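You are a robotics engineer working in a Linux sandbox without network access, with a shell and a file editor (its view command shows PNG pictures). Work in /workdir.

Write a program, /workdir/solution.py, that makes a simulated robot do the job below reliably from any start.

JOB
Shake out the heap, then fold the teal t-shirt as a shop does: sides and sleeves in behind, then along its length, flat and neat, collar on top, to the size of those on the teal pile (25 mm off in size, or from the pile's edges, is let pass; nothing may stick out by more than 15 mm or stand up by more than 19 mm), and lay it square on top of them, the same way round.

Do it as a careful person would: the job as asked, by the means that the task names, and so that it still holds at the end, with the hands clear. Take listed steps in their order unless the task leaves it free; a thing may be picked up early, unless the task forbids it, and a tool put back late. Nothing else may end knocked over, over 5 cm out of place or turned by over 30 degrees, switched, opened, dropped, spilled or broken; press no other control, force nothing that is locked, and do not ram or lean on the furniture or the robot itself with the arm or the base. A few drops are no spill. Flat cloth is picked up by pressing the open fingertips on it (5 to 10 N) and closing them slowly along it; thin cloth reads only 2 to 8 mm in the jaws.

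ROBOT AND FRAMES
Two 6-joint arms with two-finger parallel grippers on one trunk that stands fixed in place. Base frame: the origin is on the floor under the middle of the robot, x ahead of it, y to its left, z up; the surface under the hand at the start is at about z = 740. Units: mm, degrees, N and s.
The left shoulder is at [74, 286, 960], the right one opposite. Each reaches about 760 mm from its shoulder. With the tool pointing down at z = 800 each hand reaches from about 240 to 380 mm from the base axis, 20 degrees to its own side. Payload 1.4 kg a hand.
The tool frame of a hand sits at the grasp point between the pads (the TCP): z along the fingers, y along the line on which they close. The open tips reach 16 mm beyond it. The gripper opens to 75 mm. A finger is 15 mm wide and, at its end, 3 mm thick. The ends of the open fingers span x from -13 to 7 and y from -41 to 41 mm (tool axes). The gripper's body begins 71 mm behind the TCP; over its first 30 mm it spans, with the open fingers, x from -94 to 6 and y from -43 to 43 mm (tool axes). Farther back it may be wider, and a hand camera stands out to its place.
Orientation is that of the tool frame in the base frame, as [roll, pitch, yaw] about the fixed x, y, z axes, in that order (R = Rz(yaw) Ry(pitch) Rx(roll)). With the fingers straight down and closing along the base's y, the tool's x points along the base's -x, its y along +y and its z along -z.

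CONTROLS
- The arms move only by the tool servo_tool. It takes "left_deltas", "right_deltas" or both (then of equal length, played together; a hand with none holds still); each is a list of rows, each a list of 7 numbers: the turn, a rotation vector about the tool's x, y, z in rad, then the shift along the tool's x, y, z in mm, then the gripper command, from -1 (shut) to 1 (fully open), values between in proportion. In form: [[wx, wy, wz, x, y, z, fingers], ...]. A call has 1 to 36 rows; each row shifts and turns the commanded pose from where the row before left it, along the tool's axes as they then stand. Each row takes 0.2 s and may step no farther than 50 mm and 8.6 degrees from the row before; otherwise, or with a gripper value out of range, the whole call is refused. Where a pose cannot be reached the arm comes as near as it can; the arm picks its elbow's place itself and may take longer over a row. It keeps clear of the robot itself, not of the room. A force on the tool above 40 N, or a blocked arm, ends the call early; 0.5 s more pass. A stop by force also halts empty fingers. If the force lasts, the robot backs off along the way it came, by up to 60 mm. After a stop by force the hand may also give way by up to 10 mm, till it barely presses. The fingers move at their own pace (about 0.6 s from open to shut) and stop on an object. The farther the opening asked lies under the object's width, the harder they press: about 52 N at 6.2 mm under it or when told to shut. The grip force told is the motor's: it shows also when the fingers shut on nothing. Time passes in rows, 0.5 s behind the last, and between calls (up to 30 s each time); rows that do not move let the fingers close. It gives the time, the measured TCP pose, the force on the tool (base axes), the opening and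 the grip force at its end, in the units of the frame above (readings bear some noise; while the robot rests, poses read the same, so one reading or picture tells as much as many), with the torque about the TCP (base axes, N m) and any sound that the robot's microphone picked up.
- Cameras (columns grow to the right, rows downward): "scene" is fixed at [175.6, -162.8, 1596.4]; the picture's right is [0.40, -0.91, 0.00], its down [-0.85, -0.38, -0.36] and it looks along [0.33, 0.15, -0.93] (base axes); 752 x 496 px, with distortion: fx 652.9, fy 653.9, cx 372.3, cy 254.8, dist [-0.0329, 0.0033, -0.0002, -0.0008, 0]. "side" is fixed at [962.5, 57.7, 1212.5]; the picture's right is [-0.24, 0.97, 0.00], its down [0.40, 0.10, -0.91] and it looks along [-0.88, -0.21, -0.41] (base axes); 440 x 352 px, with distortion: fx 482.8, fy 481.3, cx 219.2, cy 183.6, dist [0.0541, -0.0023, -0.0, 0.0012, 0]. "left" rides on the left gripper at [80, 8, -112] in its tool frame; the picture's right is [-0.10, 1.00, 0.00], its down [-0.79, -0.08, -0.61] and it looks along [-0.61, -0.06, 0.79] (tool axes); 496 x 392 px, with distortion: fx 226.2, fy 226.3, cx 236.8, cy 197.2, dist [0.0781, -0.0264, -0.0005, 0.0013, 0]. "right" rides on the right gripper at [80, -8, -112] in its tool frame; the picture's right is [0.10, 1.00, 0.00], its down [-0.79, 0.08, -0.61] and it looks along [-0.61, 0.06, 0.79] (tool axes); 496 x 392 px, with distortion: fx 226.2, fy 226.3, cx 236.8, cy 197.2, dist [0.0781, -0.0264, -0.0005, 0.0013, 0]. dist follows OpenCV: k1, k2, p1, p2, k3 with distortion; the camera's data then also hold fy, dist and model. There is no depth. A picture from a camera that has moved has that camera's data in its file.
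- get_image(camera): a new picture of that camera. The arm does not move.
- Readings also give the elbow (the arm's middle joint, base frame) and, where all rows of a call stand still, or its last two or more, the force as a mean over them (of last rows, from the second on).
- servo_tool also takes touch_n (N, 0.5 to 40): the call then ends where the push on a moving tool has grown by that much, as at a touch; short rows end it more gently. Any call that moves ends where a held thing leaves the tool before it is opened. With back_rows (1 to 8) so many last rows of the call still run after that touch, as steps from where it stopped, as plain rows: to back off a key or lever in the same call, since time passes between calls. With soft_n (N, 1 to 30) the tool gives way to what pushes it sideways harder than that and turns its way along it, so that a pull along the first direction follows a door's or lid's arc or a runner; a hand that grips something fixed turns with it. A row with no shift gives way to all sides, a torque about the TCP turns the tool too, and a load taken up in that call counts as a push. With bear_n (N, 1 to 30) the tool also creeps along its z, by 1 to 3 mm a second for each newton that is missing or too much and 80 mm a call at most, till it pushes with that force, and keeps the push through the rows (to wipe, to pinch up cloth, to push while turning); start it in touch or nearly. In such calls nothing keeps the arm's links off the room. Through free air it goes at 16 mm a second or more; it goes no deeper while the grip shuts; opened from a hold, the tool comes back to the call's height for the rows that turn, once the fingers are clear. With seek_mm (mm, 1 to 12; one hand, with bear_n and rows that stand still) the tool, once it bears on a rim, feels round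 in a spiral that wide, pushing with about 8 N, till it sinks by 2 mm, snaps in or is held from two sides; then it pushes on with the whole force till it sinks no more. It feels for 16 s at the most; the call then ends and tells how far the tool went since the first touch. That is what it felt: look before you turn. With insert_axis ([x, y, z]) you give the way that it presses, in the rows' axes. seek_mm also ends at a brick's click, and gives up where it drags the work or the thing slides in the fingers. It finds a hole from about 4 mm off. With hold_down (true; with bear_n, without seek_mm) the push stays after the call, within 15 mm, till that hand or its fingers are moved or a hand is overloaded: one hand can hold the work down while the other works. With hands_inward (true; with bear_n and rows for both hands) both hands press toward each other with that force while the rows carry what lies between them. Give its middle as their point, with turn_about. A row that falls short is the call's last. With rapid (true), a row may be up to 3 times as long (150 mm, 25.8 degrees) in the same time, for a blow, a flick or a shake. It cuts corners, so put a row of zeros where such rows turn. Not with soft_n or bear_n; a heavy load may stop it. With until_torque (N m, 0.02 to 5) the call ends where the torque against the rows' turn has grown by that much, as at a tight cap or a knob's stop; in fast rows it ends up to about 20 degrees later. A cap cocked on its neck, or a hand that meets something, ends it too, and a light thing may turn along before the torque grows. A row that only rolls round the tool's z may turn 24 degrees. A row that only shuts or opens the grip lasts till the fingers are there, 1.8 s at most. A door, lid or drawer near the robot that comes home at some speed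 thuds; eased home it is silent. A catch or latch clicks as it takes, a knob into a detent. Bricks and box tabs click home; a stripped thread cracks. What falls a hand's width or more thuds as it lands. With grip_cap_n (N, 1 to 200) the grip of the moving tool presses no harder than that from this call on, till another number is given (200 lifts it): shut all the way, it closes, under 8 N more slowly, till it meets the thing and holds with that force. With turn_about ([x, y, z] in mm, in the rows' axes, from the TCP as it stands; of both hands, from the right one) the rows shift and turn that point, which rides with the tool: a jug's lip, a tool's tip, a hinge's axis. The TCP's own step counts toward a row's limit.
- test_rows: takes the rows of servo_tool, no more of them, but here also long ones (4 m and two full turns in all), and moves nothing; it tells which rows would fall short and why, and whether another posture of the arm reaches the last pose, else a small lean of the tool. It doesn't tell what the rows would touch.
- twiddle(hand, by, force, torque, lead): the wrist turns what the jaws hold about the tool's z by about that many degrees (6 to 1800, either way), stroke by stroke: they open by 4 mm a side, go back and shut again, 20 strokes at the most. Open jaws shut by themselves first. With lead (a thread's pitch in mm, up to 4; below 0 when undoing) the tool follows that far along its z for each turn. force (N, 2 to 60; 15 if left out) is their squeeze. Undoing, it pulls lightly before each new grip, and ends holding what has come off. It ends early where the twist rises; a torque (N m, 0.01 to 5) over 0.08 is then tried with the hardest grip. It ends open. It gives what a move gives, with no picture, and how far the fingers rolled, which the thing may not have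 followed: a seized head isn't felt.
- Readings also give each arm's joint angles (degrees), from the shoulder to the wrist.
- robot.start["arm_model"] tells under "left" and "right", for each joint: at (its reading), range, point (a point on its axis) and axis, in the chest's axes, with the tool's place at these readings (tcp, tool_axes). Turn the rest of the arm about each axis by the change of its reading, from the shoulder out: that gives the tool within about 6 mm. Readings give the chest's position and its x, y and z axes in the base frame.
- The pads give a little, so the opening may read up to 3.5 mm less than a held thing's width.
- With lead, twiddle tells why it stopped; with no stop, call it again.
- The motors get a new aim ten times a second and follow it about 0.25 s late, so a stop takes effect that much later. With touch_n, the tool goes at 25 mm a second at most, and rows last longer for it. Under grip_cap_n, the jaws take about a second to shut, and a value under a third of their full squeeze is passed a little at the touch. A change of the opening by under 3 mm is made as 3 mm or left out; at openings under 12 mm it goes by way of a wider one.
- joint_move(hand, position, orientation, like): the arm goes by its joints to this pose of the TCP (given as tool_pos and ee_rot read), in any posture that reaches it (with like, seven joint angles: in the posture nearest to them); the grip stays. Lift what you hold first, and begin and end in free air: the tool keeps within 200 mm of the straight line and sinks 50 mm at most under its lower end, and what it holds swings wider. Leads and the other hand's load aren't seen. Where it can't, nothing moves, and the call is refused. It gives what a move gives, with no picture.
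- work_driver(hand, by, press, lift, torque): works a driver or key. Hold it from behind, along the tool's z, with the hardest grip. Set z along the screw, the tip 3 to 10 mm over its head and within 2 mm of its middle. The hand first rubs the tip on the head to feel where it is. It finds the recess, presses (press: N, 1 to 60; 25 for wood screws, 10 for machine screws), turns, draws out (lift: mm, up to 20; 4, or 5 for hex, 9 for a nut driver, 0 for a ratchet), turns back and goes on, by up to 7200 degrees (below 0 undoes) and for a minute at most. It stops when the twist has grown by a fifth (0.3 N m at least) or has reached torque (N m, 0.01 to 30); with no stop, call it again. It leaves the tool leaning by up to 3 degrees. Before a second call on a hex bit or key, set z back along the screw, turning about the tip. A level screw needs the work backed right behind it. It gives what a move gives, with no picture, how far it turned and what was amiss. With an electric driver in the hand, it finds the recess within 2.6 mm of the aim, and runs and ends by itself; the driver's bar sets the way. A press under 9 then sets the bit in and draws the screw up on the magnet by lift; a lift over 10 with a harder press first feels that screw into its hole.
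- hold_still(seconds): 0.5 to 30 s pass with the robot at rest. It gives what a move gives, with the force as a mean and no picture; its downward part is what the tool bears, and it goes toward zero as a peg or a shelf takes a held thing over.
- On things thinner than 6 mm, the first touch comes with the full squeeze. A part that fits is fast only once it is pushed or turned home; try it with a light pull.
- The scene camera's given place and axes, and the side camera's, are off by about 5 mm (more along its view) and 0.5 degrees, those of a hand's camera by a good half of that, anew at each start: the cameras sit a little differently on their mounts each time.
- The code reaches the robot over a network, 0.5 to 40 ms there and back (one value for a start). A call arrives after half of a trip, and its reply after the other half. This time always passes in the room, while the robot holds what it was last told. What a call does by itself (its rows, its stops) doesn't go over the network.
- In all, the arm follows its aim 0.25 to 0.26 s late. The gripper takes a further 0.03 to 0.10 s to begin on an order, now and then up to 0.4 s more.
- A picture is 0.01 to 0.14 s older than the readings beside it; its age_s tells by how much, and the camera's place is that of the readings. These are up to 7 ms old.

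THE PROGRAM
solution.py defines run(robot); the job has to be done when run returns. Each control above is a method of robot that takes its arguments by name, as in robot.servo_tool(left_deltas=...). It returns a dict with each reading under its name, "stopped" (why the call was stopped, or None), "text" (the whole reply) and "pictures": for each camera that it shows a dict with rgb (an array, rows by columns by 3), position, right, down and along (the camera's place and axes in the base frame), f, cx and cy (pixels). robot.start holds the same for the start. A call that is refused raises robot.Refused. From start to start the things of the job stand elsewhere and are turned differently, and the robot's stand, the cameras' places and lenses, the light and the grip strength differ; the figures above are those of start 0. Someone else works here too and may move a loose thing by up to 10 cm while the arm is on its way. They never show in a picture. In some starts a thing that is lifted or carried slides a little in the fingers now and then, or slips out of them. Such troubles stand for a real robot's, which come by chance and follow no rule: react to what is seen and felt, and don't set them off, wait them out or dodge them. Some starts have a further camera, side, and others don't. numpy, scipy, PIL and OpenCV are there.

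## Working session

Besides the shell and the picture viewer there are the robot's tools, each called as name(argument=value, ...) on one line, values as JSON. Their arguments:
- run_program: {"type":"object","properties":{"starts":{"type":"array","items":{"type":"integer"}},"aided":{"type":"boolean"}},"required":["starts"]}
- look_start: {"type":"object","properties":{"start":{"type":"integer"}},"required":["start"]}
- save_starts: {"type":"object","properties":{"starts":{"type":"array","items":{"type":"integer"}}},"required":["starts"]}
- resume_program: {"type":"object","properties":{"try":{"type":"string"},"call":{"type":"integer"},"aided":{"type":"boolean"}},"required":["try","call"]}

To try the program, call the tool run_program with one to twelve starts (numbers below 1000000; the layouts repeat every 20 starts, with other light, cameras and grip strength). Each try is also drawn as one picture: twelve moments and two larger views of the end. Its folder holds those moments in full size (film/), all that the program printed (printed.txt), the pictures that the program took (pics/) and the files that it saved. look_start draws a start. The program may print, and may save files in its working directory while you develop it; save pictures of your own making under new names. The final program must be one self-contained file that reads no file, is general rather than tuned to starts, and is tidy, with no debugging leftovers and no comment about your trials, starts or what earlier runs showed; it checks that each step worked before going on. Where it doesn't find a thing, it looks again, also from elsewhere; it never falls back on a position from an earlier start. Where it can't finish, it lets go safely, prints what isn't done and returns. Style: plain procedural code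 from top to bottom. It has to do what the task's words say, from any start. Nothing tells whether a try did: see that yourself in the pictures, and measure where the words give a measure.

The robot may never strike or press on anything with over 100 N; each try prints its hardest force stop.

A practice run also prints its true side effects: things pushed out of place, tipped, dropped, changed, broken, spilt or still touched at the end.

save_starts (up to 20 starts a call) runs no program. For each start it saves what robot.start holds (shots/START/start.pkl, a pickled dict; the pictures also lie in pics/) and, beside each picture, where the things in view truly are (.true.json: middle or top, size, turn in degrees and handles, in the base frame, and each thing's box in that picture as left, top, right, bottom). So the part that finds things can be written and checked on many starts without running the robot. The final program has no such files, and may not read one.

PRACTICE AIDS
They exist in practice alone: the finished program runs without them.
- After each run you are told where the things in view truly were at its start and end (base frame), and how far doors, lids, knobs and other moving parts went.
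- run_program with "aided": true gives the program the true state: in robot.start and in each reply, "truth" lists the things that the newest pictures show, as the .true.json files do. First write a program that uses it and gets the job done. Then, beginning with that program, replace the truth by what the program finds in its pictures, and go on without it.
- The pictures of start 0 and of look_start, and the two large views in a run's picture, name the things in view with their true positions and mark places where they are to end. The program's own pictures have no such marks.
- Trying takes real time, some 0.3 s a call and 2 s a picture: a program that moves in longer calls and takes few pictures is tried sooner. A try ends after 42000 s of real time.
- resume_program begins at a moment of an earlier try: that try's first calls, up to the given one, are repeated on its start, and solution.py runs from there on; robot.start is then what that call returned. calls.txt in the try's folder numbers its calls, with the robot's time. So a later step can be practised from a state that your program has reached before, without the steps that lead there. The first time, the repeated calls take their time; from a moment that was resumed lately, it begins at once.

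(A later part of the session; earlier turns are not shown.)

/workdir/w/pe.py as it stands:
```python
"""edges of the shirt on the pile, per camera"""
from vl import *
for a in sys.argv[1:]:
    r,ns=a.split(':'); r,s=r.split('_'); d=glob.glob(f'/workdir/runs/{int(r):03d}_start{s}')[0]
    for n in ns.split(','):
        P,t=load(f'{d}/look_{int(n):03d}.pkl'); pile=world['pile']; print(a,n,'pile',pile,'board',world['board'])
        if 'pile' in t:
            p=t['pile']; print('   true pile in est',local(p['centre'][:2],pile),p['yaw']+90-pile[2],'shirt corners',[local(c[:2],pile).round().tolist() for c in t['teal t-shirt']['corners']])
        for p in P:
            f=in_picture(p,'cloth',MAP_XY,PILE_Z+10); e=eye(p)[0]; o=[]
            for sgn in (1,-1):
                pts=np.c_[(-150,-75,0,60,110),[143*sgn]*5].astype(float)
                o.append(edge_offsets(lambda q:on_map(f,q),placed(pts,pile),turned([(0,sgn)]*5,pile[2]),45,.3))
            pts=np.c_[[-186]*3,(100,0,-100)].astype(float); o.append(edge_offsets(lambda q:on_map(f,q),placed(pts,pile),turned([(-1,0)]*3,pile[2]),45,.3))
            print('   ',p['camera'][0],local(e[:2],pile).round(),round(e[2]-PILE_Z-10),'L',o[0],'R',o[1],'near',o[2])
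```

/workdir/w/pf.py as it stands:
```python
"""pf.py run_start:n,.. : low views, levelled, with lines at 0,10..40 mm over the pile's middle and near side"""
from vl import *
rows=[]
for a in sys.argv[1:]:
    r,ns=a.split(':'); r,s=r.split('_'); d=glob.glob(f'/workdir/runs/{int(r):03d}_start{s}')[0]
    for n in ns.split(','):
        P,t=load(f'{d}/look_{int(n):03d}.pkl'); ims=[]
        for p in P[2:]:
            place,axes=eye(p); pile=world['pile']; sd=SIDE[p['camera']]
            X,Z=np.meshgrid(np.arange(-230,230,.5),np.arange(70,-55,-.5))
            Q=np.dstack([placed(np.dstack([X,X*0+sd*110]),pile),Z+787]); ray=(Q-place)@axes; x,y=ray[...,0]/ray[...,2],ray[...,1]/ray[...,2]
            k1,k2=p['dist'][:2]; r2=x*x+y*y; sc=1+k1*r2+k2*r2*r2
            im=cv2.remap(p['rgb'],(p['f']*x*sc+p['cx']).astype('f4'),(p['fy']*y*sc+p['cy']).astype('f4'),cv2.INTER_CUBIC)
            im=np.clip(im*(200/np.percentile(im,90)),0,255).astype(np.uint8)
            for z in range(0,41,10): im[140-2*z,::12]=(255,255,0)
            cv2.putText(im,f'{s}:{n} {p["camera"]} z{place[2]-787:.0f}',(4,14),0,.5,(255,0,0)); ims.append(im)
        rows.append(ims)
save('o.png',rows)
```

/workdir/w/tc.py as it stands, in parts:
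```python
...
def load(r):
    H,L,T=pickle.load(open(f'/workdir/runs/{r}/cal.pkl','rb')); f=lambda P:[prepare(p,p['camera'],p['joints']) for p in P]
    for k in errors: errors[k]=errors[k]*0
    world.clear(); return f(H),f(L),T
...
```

View /workdir/w/o.png

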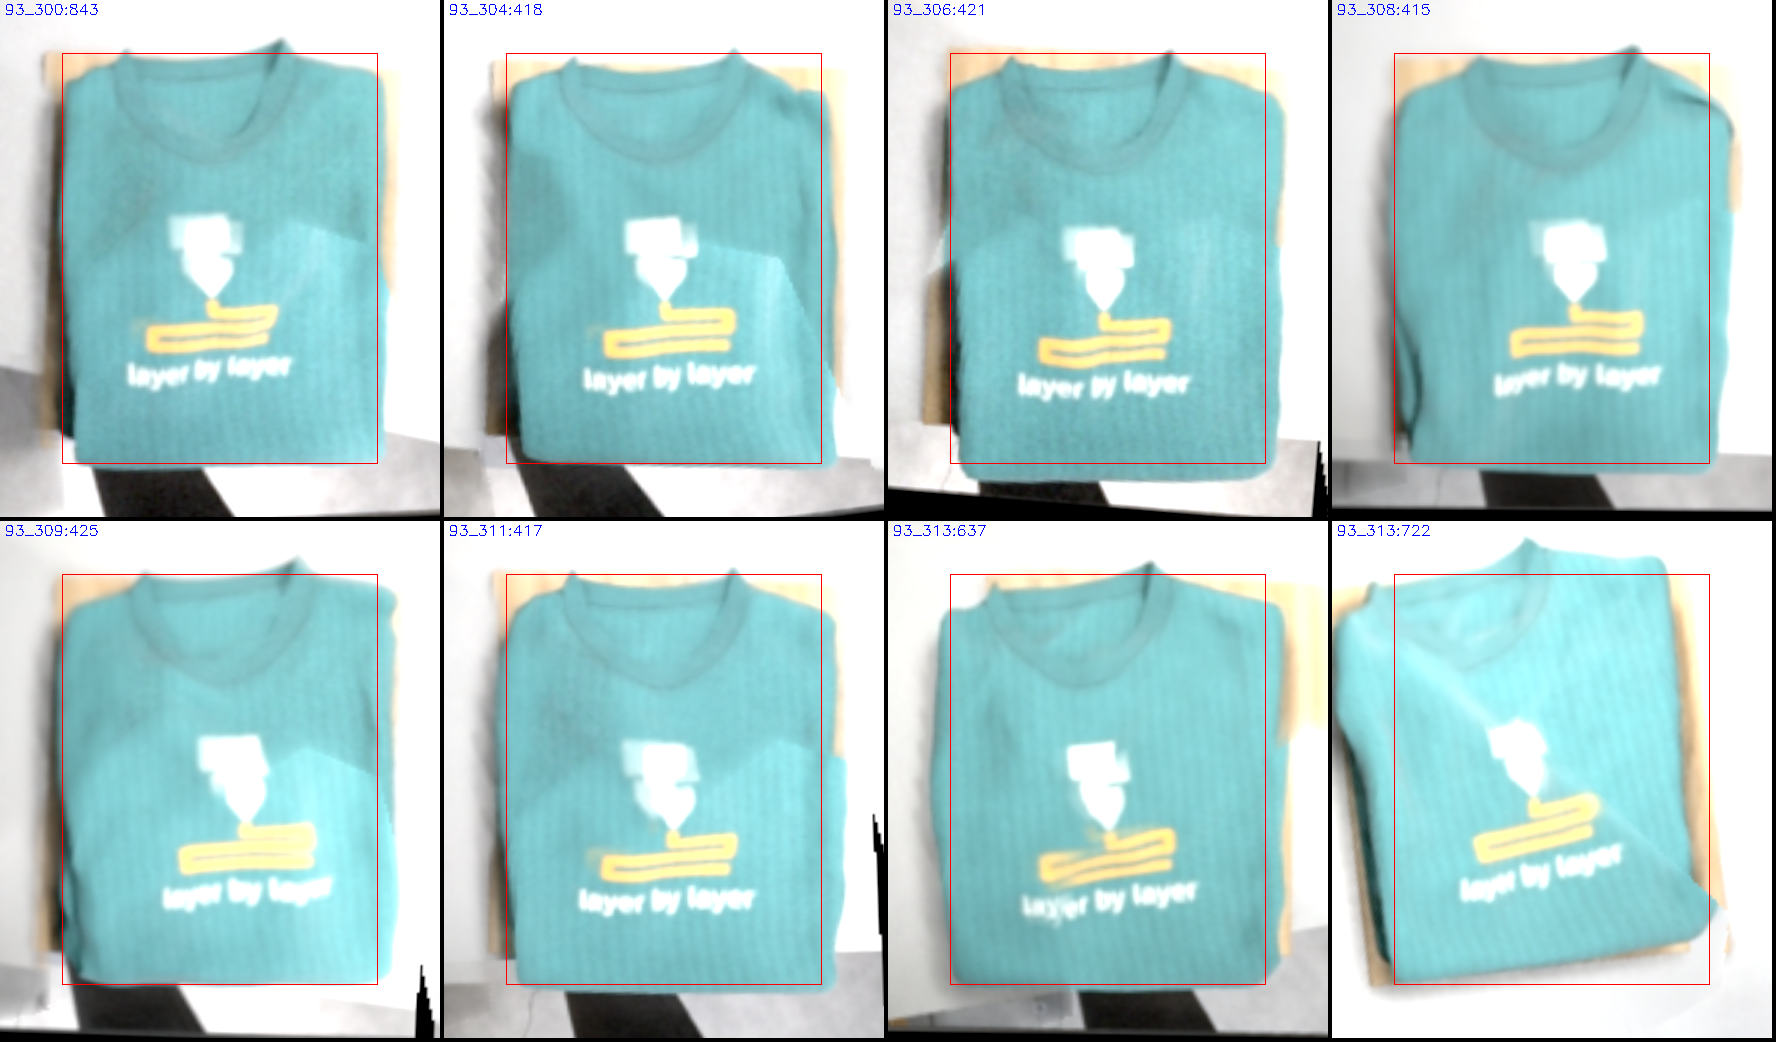

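```bash
cd /workdir/w; python3 pe.py 93_300:843 93_304:418 93_306:421 93_308:415 93_309:425 93_311:417 93_313:637; python3 pf.py 93_300:832 93_304:407 93_306:410 93_308:404 93_309:414 93_311:406 93_313:626
```

```text
93_300:843 843 pile [399.6  11.   -2.5] board [405.9  12.8  -4.9]
    l [ 56. 179.] 368 L [nan nan nan nan nan] R [3. 6. 8. 4. 0.] near [nan  0.  0.]
    r [ -42. -146.] 441 L [nan  1.  6.  8.  0.] R [nan nan nan  4.  5.] near [nan nan nan]
    l [-63.  98.] 530 L [nan nan nan nan nan] R [nan nan nan nan  5.] near [nan nan nan]
    r [  60. -549.] 431 L [nan nan nan nan nan] R [nan nan nan nan nan] near [nan nan nan]
93_304:418 418 pile [409.9 -18.8  -7.3] board [413.3 -27.1  -8.4]
    l [ 34. 208.] 369 L [nan nan nan nan nan] R [ 8.  8.  9. nan nan] near [nan  0.  2.]
    r [ -42. -121.] 436 L [nan  1. -1. -4. -2.] R [nan 10. 13.  8.  6.] near [nan nan nan]
    l [-84. 125.] 532 L [nan nan nan nan nan] R [nan nan nan 16. 11.] near [nan nan nan]
    r [  95. -513.] 424 L [nan nan nan nan nan] R [nan nan nan nan nan] near [nan nan nan]
93_306:421 421 pile [383.   19.5   4.7] board [390.1  21.8   2. ]
    l [ 93. 152.] 368 L [nan nan nan nan nan] R [ 9. 12. 11. 11. 15.] near [nan 13. 13.]
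    r [ -46. -155.] 448 L [nan  1.  4.  5.  7.] R [nan nan nan 12. 15.] near [nan nan nan]
    l [-20.  85.] 534 L [nan nan nan nan nan] R [nan nan nan 13. 17.] near [nan nan nan]
    r [  10. -559.] 435 L [nan nan nan nan nan] R [nan nan nan nan nan] near [nan nan nan]
93_308:415 415 pile [386.6  60.6   0.4] board [393.2  53.5   0.3]
    l [ 68. 119.] 373 L [nan nan nan nan nan] R [ 5. 14. 18. 20. 19.] near [ 1. nan  6.]
    r [ -42. -199.] 443 L [nan -3.  2.  3.  0.] R [nan nan nan 16. 20.] near [nan nan nan]
    l [-44.  40.] 541 L [nan nan  3.  3. -1.] R [nan nan nan nan 15.] near [nan nan nan]
    r [  40. -595.] 433 L [nan nan nan nan nan] R [nan nan nan nan nan] near [nan nan nan]
93_309:425 425 pile [393.3   3.    1.9] board [398.2   4.9  -0.8]
    l [ 57. 180.] 377 L [nan nan nan nan nan] R [12. 16. 13.  9.  4.] near [nan -1. -1.]
    r [ -41. -141.] 434 L [nan -5.  1.  1.  1.] R [nan nan 13. 11. 14.] near [nan nan nan]
    l [-56. 106.] 540 L [nan nan nan nan nan] R [nan nan nan nan  9.] near [nan nan nan]
    r [  30. -543.] 421 L [nan nan nan nan nan] R [nan nan nan nan nan] near [nan nan nan]
93_311:417 417 pile [400.3  29.1  -1.7] board [409.8  27.5  -2.7]
    l [ 59. 145.] 366 L [nan nan nan nan nan] R [10. 18. 21. 20. 14.] near [ 2. nan  5.]
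    r [ -38. -161.] 446 L [ 2.  7. 11. 11.  8.] R [nan nan nan 11. 10.] near [nan nan nan]
    l [-57.  72.] 541 L [nan nan nan  9.  5.] R [nan nan nan nan 11.] near [nan nan nan]
    r [  62. -561.] 432 L [nan nan nan nan nan] R [nan nan nan nan nan] near [nan nan nan]
93_313:637 637 pile [389.5 104.6   0.8] board [399.7  65.4   0.2]
    l [77. 88.] 382 L [-1. nan nan nan nan] R [ 9. 13. 16. 19. 19.] near [ 5. nan  1.]
    r [ -35. -234.] 443 L [nan 20. 23. 15. 17.] R [nan nan nan 11. 14.] near [nan nan nan]
    l [-51.  25.] 536 L [ 0. 10. 18. 13. 10.] R [nan nan nan nan nan] near [ 2. nan nan]
    r [  44. -640.] 431 L [nan nan nan nan nan] R [nan nan nan nan nan] near [nan nan nan]
```

View /workdir/w/o.png

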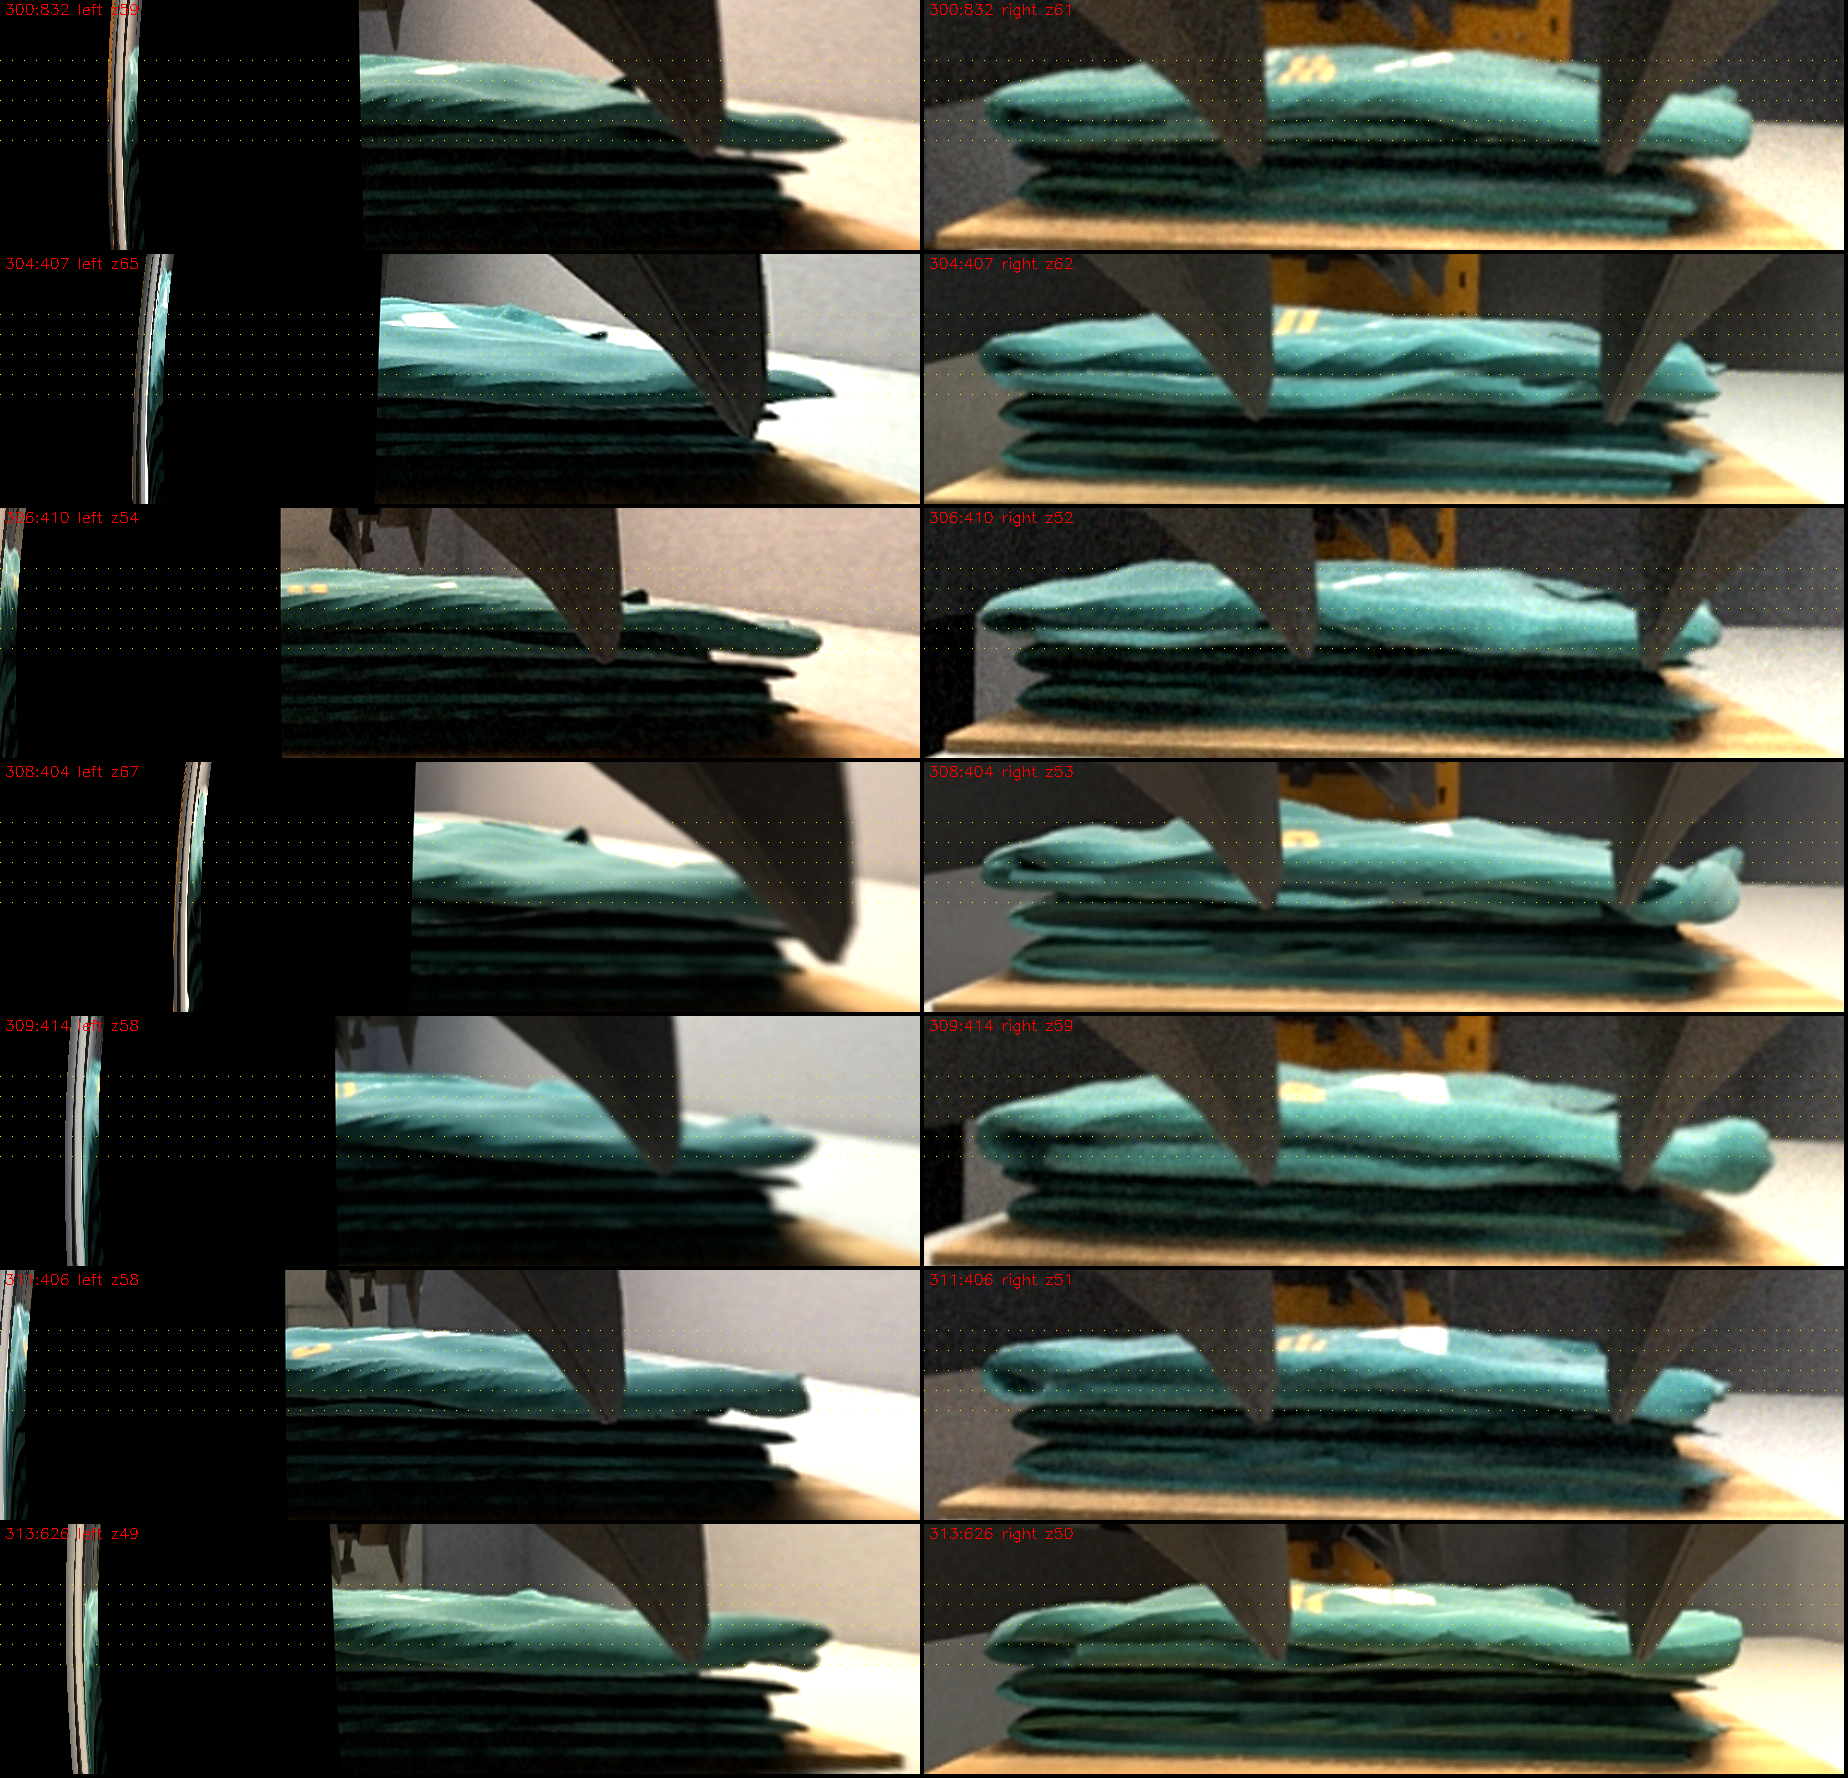

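```bash
cd /workdir/w; python3 - <<'E'
import numpy as np
T={300:((360,-503),(560,-512),(374,-496,-99)),304:((308,-595),(501,-600),(324,-594,-97)),306:((401,-493),(594,-455),(422,-484,-86)),308:((383,-518),(582,-535),(402,-517,-95)),309:((347,-577),(549,-589),(360,-566,-97)),311:((430,-519),(622,-494),(448,-516,-87)),313:((563,-339),(733,-234),(577,-333,-66))}
for k,(m,n,p) in T.items():
    a=np.radians(p[2]+90); R=np.array([[np.cos(a),np.sin(a)],[-np.sin(a),np.cos(a)]]); print(k,(R@(np.array(m)-p[:2])).round(),(R@(np.array(n)-p[:2])).round())
E
cd ..; grep -E "^board|make_room|MARK" runs/093_start313/log.txt | cut -c1-150; ls runs/093_start308 | grep snap | tail -32 | tr '\n' ' '; cat w/ps.py; python3 - <<'E'
import pickle,cv2,numpy as np
P=pickle.load(open('/workdir/runs/093_start308/look_404.pkl','rb'))[0]
ims=[cv2.resize(np.clip(p['rgb']*(200/np.percentile(p['rgb'],90)),0,255).astype('u1'),None,fx=1.9,fy=1.9,interpolation=cv2.INTER_CUBIC)[:520] for p in P]
cv2.imwrite('/workdir/w/o.png',np.vstack([np.hstack(ims[:2]),np.hstack(ims[2:])])[...,::-1])
E
```

```text
300 [-13.  -9.] [186.  13.]
304 [-16.  -3.] [176.  16.]
306 [-22.  -8.] [174.  17.]
308 [-19.  -3.] [181.  -2.]
309 [-12. -13.] [190.   0.]
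311 [-18.  -2.] [175.  13.]
313 [-15.   0.] [183.  27.]
MARK find_bearings 26 07:10:45
board [ 577.5 -345.5   16.6] goal [ 405. -599.    0.]
board [ 507.1 -533.4    0.4] goal [ 405. -599.    0.]
board [ 472.4 -600.7    1.4] goal [ 405. -599.    0.]
board [ 471.7 -601.1    1.3] goal [ 405. -599.    0.]
board [ 472.  -600.8    1.3] goal [ 405. -599.    0.]
board [ 471.9 -600.8    1.4] goal [ 405. -599.    0.]
board [ 472.  -600.8    1.3] goal [ 405. -599.    0.]
board [ 471.6 -600.9    1.2] goal [ 405. -599.    0.]
board [ 472.  -601.1    1.4] goal [ 405. -599.    0.]
board [ 460.4 -564.    -4.5] goal [ 405. -599.    0.]
board [ 445.  -603.8   -2.6] goal [ 405. -599.    0.]
board [ 440.6 -581.9   -3.4] goal [ 405. -599.    0.]
make_room: the board would not slide to its place
board [ 433.5 -557.3   -2.4] goal [ 405. -599.    0.]
MARK make_room 245 07:17:38
MARK take_heap 259 07:19:38
MARK take_shoulders 298 07:29:45
MARK take_one_side 317 07:35:38
MARK fold_first_side 328 07:40:15
MARK fold_second_side 350 07:46:07
MARK swing_round 367 07:49:20
MARK fold_length 419 08:05:50
MARK push_away 463 08:13:36
board [ 417.9 -598.7   -2.4] goal [ 379.1 -236.    -0. ]
board [ 404.2 -369.4    0.5] goal [404.1  64.   -0. ]
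board [ 395.7 -124.4    1. ] goal [404.1  64.   -0. ]
board [393.5  16.3   1.1] goal [404.1  64.   -0. ]
MARK stack 609 08:24:24
MARK pat_flat 628 08:26:44
MARK check_pile 637 08:26:59
board [399.7  65.4   0.2] goal [ 587.9 -362.9   16.6]
board [ 478.4 -169.3    1.5] goal [ 587.9 -362.9   16.6]
board [ 545.6 -353.2    7.8] goal [ 587.9 -362.9   16.6]
board [ 552.9 -314.8   11.6] goal [ 587.9 -362.9   16.6]
MARK put_board_back 722 08:36:29
snap_251_side.png snap_252_scene.png snap_254_side.png snap_255_scene.png snap_257_side.png snap_258_scene.png snap_348_side.png snap_349_scene.png snap_351_side.png snap_352_scene.png snap_355_side.png snap_356_scene.png snap_358_side.png snap_359_scene.png snap_361_side.png snap_362_scene.png snap_364_side.png snap_365_scene.png snap_367_side.png snap_368_scene.png snap_371_side.png snap_372_scene.png snap_375_side.png snap_376_scene.png snap_379_side.png snap_380_scene.png snap_382_side.png snap_383_scene.png snap_385_side.png snap_386_scene.png snap_405_side.png snap_406_scene.png """ps.py cols run_start:look:snap,snap.. : scene snapshots rectified in the pile's frame"""
from vl import *
args=sys.argv[1:]; cols=int(args.pop(0)); ims=[]
for a in args:
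    r,st,ns=a.split(':'); r,s=r.split('_'); d=glob.glob(f'/workdir/runs/{int(r):03d}_start{s}')[0]
    S=pickle.load(open(f'{d}/st/{st}.pkl','rb')); world.update(S['world']); errors.update(S['errors']); p0=pickle.load(open(d+'/cal.pkl','rb'))[0][0]
    for i,n in enumerate(ns.split(',')):
        p=prepare({**p0,'rgb':cv2.imread(f'{d}/snap_{int(n):03d}_scene.png')[...,::-1]},'scene'); K=0.9; z=PILE_Z+(8 if i else -8); pile=world['pile']
        g=np.moveaxis(np.mgrid[245:-235:-1/K,200:-200:-1/K],0,-1); w=placed(g,world['pile'])
        m=(np.nan_to_num(in_picture(p,'colour',w,z)).clip(0,9)**0.8*1.0*255).clip(0,255).astype(np.uint8).copy()
        cv2.rectangle(m,(int((200-143)*K),int((245-186)*K)),(int(343*K),int(431*K)),(255,0,0),1)
        cv2.putText(m,f'{r}_{s}:{n}',(4,14),0,.5,(0,0,255)); ims.append(m); o=[]
        for sgn in (1,-1):
            pts=np.c_[(-150,-75,0,60,110),[143*sgn]*5].astype(float)
            o.append(edge_offsets(lambda q:in_picture(p,'teal',q,z),placed(pts,pile),turned([(0,sgn)]*5,pile[2]),45,.3))
        print(s,n,local(eye(p)[0][:2],pile).round(),'L',o[0],'R',o[1])
save('o.png',[ims[i:i+cols] for i in range(0,len(ims),cols)])
```

View /workdir/w/o.png

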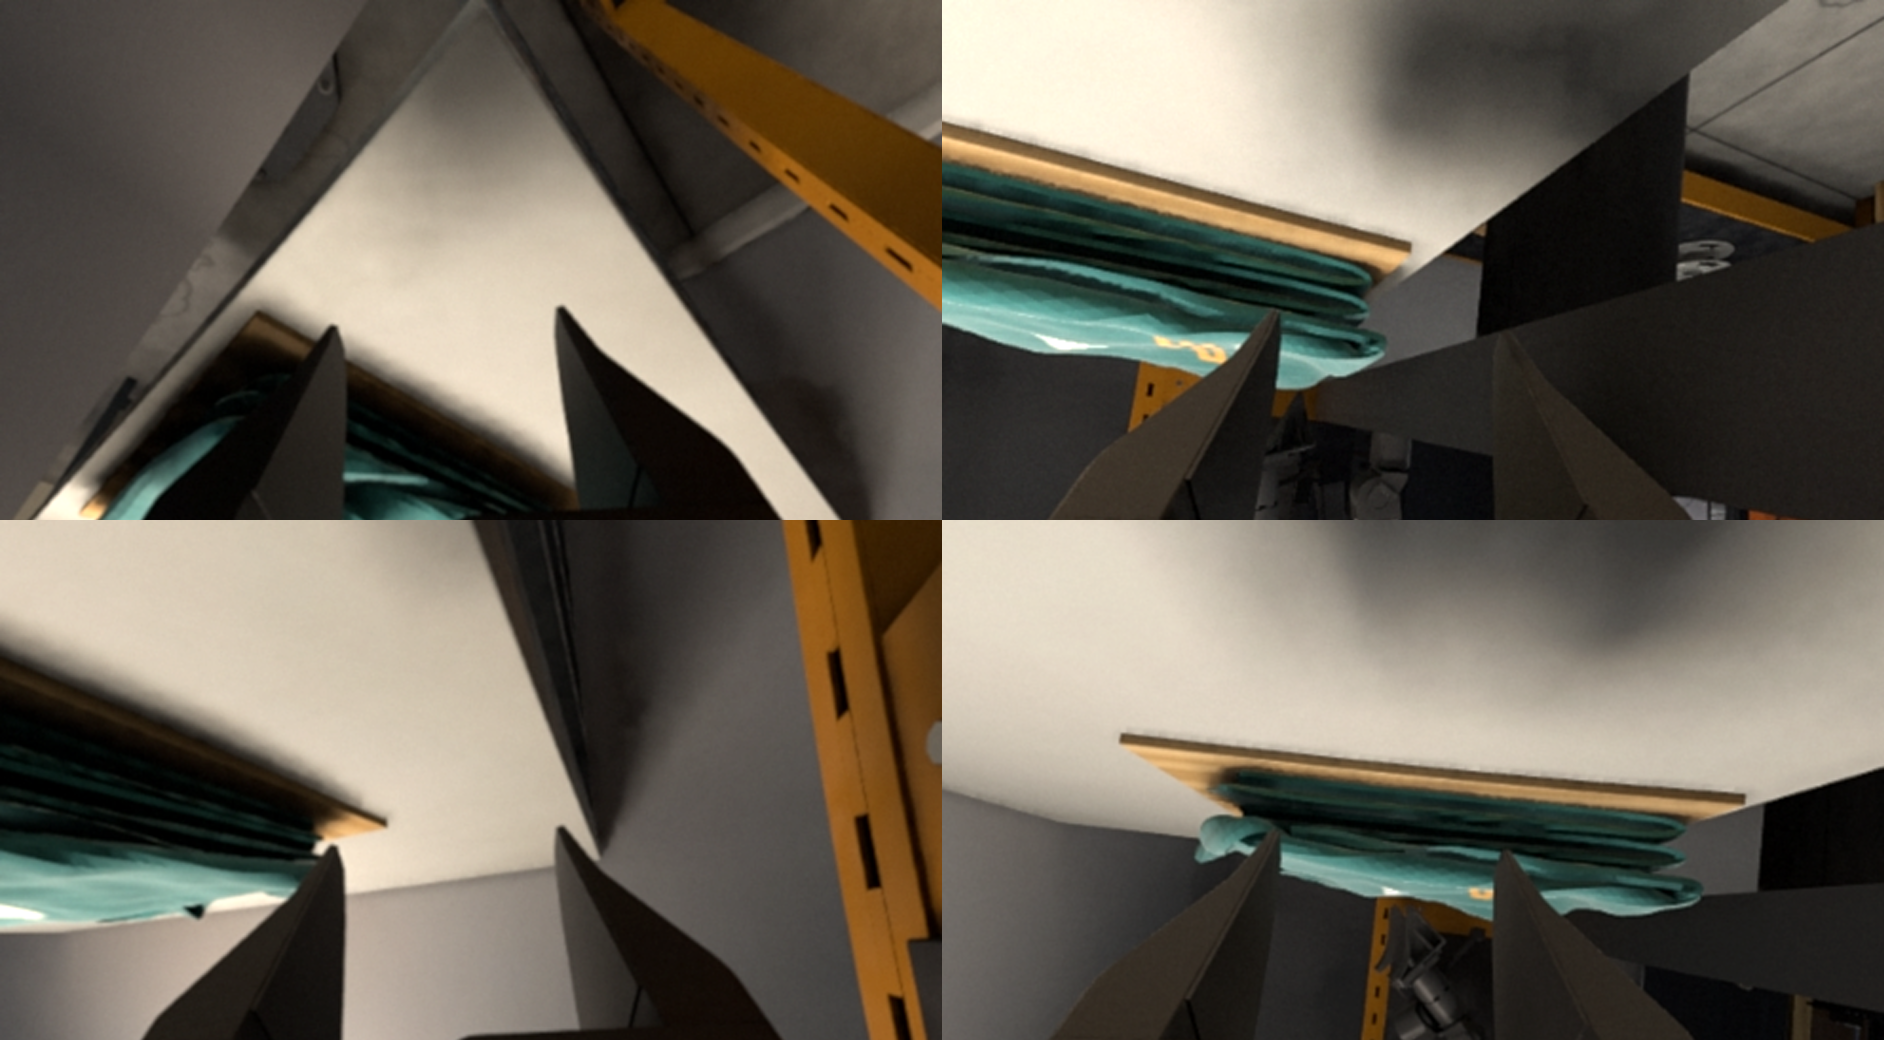

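```bash
cd /workdir; for d in runs/08[3-9]_* runs/09[01]_*; do echo $d $(grep -o "open [0-9.]*" $d/log.txt | sort -k2 -n | tail -1); done; sh w/seg.sh 093_start313 27 135 | grep -vE "R  \|l" | cut -c1-120; grep -n "on_table((x, y), 90)" w/parts/d_shirt.py; python3 - <<'E'
import pickle,glob,numpy as np
np.set_printoptions(precision=1,suppress=True)
for f in sorted(glob.glob('/workdir/runs/093_start313/look_*.pkl'))[:16]:
    W=pickle.load(open(f,'rb'))[1]; print(f[-7:-4],W['board'],W['pile'],W['table'],W.get('bed'))
E
```

```text
runs/083_start165 open 0.74
runs/083_start177 open 0.75
runs/084_start180 open 0.76
runs/084_start199 open 0.81
runs/085_start203 open 0.78
runs/085_start213 open 0.79
runs/086_start203 open 0.78
runs/087_start203 open 0.78
runs/088_start211 open 0.79
runs/088_start220 open 0.75
runs/089_start224 open 0.74
runs/089_start232 open 0.74
runs/090_start249 open 0.75
runs/090_start251 open 0.72
runs/091_start243 open 0.75
runs/091_start254 open 0.77
#27 10r 34.6s 6R  |r 646,-137,835 e3,-1,7 F1,0,0 w0.0
#28 1r 35.6s 2  |r 644,-138,782 e1,-1,7 F-5,-0,1 w0.0
#29 1r 36.5s 2  |r 646,-137,763 e3,-0,9 F2,1,-1 w0.0
skim 0.0 745.9235956517354 737.0 [16.6 33. ]
#30 1r 37.3s 1  |r 646,-140,760 e5,4,7 F5,2,2 w0.0
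skim 8.0 742.5572916381309 735.0764043482646 [16.6 33. ]
#31 1r 38.0s 1  |r 646,-142,760 e6,12,6 F4,2,0 w0.0
skim 18.0 742.5660837719762 736.5191127101338 [16.6 33. ]
#32 1r 38.8s 1  |r 643,-154,760 e7,14,5 F7,2,-0 w0.0
skim 32.0 742.9758804217511 737.9530289381576 [16.6 33. ]
#33 1r 39.7s 2  |r 638,-174,760 e6,16,4 F4,3,0 w0.0
skim 55.0 742.9843635656521 738.9771485164065 [16.6 33. ]
#34 2r 40.9s 3  |r 631,-205,760 e6,15,3 F1,3,2 w0.0
skim 85.0 742.8181332246428 739.9927849507544 [16.6 33. ]
#35 2r 42.0s 3  |r 625,-240,760 e6,14,2 F4,3,1 w0.0
skim 120.0 743.2238660236987 741.1746517261116 [16.6 33. ]
#36 2r 43.2s 3  |r 617,-281,761 e6,13,2 F4,3,-0 w0.0
skim 160.0 743.4781433882074 741.9507857024129 [16.6 33. ]
#37 2r 44.5s 4  |r 611,-329,766 e8,9,6 F3,1,0 w0.0
skim 205.0 747.9464667221749 742.4726423142055 [16.6 27. ]
#38 2r 45.9s 4  |r 605,-375,765 e12,12,9 F4,2,0 w0.0
skim 255.0 747.235704918641 738.5261755920305 [16.6 27. ]
#39 1r 46.7s 1  |r 604,-376,764 e12,14,12 F3,2,2 w0.0
skim 257.3012502760933 746.9368041645467 735.2904706733896 [16.6 27. ]
#40 1r 47.6s 2  |r 607,-370,778 e1,-2,6 F-2,1,-0 w0.0
#41 1r 49.0s 4  |r 601,-375,939 e-1,0,-8 F1,0,-2 w0.0
#42 2r 50.7s 6R  |r 336,-301,1112 e-0,-1,0 F1,-1,2 w0.0
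#43 1r 51.5s 0  |l 336,262,1109 e2,1,-2 F0,1,-1 w0.0 |r 336,-300,1109 e-1,-0,-2 F-1,-1,-1 w0.0
#51 1r 60.4s 0  |l 334,261,1111 e0,-0,0 F1,-0,1 w0.0 |r 336,-301,1111 e-0,-1,-0 F2,0,1 w0.0
LOOK 51
board [ 507.1 -533.4    0.4] goal [ 405. -599.    0.]
#52 2r 62.5s 5R  |r 604,-354,835 e1,-1,7 F-3,1,1 w0.0
#53 1r 63.4s 2  |r 607,-354,785 e3,-1,10 F3,-1,0 w0.0
#54 1r 64.3s 2  |r 607,-354,764 e3,-1,10 F-1,1,1 w0.0
skim 0.0 746.6084985258818 737.0 [ 0.4 21. ]
#55 1r 65.1s 1  |r 604,-358,759 e4,2,7 F1,0,4 w0.0
skim 8.0 741.7209631925523 734.3915014741182 [ 0.4 21. ]
#56 1r 65.8s 1  |r 603,-360,760 e8,9,2 F7,1,0 w0.0
skim 18.0 742.2613175938912 740.2690512297734 [ 0.4 21. ]
#57 1r 66.6s 1  |r 596,-373,760 e8,8,0 F6,1,0 w0.0
skim 32.0 742.2829358955215 742.0077336358821 [ 0.4 21. ]
#58 1r 67.6s 2  |r 585,-390,760 e7,12,-1 F5,1,0 w0.0
skim 55.0 742.6119217343402 743.7247977403606 [ 0.4 21. ]
#59 2r 68.7s 3  |r 571,-417,761 e7,12,-2 F7,-0,-0 w0.0
skim 85.0 743.1777852647915 745.1128760060204 [ 0.4 21. ]
#60 2r 69.7s 2  |r 558,-440,761 e7,11,-3 F4,1,1 w0.0
skim 110.53116507982621 743.1136558845782 745.9350907412289 [ 0.4 21. ]
#61 2r 70.6s 2  |r 560,-434,764 e-3,-1,-5 F-1,-0,-1 w0.0
#62 2r 72.0s 4  |r 557,-438,951 e1,2,4 F-6,2,-1 w0.0
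#63 2r 73.7s 6R  |r 341,-299,1112 e4,1,1 F1,1,2 w0.0
LOOK 70
board [ 472.4 -600.7    1.4] goal [ 405. -599.    0.]
#71 4r 84.8s 8R  |r 470,-783,831 e-2,1,5 F-2,5,1 w0.0
#72 1r 85.9s 2  |r 472,-787,782 e-1,-2,7 F-2,5,0 w0.0
#73 1r 86.8s 2  |r 475,-792,793 e-1,2,3 F-2,1,0 w0.0
   !! right hand out of reach, approached as far as the arm can: row 2 (row 2: the arm is stretched; short by 6.0 mm and
#74 2r 88.2s 4  |r 470,-781,930 e3,2,-15 F-1,2,-0 w0.0
#75 3r 90.8s 9R  |r 342,-300,1109 e5,0,-2 F-1,-1,-1 w0.0
#76 1r 91.5s 0  |l 336,261,1111 e1,-0,0 F2,-1,1 w0.0 |r 339,-300,1111 e2,0,-0 F0,-0,2 w0.0
LOOK 83
board [ 471.7 -601.1    1.3] goal [ 405. -599.    0.]
#84 3r 102.4s 8R  |r 472,-786,835 e-0,-2,8 F3,-5,0 w0.0
#85 1r 103.3s 2  |r 472,-787,784 e-0,-2,9 F1,-3,-0 w0.0
#86 2r 104.3s 2  |r 475,-792,793 e-1,2,1 F0,1,1 w0.0
   !! right hand out of reach, approached as far as the arm can: row 2 (row 2: the arm is stretched; short by 9.0 mm and
#87 2r 105.7s 4  |r 471,-782,932 e3,1,-13 F0,2,-0 w0.0
#88 3r 108.1s 9R  |r 341,-301,1108 e4,-1,-3 F-1,1,0 w0.0
#89 1r 108.8s 0  |l 335,261,1112 e1,-0,1 F0,-1,0 w0.0 |r 339,-300,1109 e2,0,-2 F0,0,-0 w0.0
LOOK 96
board [ 472.  -600.8    1.3] goal [ 405. -599.    0.]
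#97 3r 119.7s 8R  |r 470,-781,829 e-1,3,2 F-4,6,0 w0.0
#98 1r 120.6s 2  |r 472,-785,782 e-1,-0,7 F-4,6,0 w0.0
#99 1r 121.5s 2  |r 475,-792,797 e-1,0,7 F-2,2,1 w0.0
#100 2r 122.9s 4  |r 467,-781,935 e0,0,-10 F4,-7,0 w0.0
#101 3r 125.2s 9R  |r 341,-299,1113 e4,1,2 F2,-1,2 w0.0
LOOK 108
board [ 471.9 -600.8    1.4] goal [ 405. -599.    0.]
#109 3r 136.0s 8R  |r 469,-784,830 e-2,0,3 F3,-2,-0 w0.0
#110 1r 137.0s 2  |r 470,-785,780 e-2,-1,5 F-1,2,0 w0.0
#111 1r 137.9s 2  |r 473,-792,795 e-1,0,7 F1,1,1 w0.0
#112 2r 139.3s 4  |r 465,-781,937 e-0,0,-8 F2,-5,0 w0.0
#113 3r 141.8s 9R  |r 341,-302,1114 e4,-2,3 F-0,-0,-0 w0.0
LOOK 120
board [ 472.  -600.8    1.3] goal [ 405. -599.    0.]
#121 3r 152.7s 8R  |r 470,-783,831 e-2,1,4 F-4,6,-0 w0.0
#122 1r 153.7s 2  |r 472,-787,782 e-0,-2,7 F-1,1,1 w0.0
#123 1r 154.7s 2  |r 475,-792,792 e-1,2,2 F0,1,0 w0.0
   !! right hand out of reach, approached as far as the arm can: row 2 (row 2: the arm is stretched; short by 8.0 mm and
#124 2r 156.0s 4  |r 469,-782,931 e1,1,-14 F-1,2,-0 w0.0
#125 3r 158.4s 9R  |r 342,-302,1111 e5,-2,-0 F2,0,2 w0.0
#126 1r 159.1s 0  |l 336,260,1114 e1,-2,3 F1,-0,1 w0.0 |r 340,-300,1111 e3,-0,0 F1,1,1 w0.0
LOOK 133
board [ 471.6 -600.9    1.2] goal [ 405. -599.    0.]
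#134 3r 169.9s 8R  |r 472,-785,834 e-1,-1,7 F0,0,0 w0.0
#135 1r 170.9s 2  |r 471,-786,778 e-2,-1,3 F2,-4,-2 w0.0
136:    x = min((x for x in range(250, 700, 5) if on_table((x, y), 90)), key=effort)
013 [0. 0. 0.] [0. 0. 0.] [0. 0. 0.] None
051 [ 577.5 -345.5   16.6] [ 520.5 -583.5   17.5] [ 646.2 -194.8    9.8] [445. 290.   0.]
070 [ 507.1 -533.4    0.4] [ 452.6 -612.4   -0. ] [ 646.2 -194.8    9.8] [445. 290.   0.]
083 [ 472.4 -600.7    1.4] [ 461.3 -594.8    0.9] [ 646.2 -194.8    9.8] [445. 290.   0.]
096 [ 471.7 -601.1    1.3] [ 460.3 -595.3    0.7] [ 646.2 -194.8    9.8] [445. 290.   0.]
108 [ 472.  -600.8    1.3] [ 460.8 -595.     0.7] [ 646.2 -194.8    9.8] [445. 290.   0.]
120 [ 471.9 -600.8    1.4] [ 460.6 -594.9    0.7] [ 646.2 -194.8    9.8] [445. 290.   0.]
133 [ 472.  -600.8    1.3] [ 460.5 -595.2    0.7] [ 646.2 -194.8    9.8] [445. 290.   0.]
145 [ 471.6 -600.9    1.2] [ 460.6 -595.     0.8] [ 646.2 -194.8    9.8] [445. 290.   0.]
164 [ 472.  -601.1    1.4] [ 415.6 -517.3    0.8] [ 646.2 -194.8    9.8] [445. 290.   0.]
182 [ 460.4 -564.    -4.5] [ 414.3 -610.6   -5.7] [ 646.2 -194.8    9.8] [445. 290.   0.]
200 [ 445.  -603.8   -2.6] [ 417.9 -540.8   -3.7] [ 646.2 -194.8    9.8] [445. 290.   0.]
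218 [ 440.6 -581.9   -3.4] [ 420.6 -524.9   -4.5] [ 646.2 -194.8    9.8] [445. 290.   0.]
245 [ 433.5 -557.3   -2.4] [ 386.1 -608.8   -3.5] [ 646.2 -194.8    9.8] [445. 290.   0.]
254 [ 417.4 -598.7   -2.4] [ 405.5 -590.    -3.5] [ 646.2 -194.8    9.8] [445. 290.   0.]
268 [ 417.4 -598.7   -2.4] [ 405.5 -590.    -3.5] [ 646.2 -194.8    9.8] [445. 290.   0.]
```

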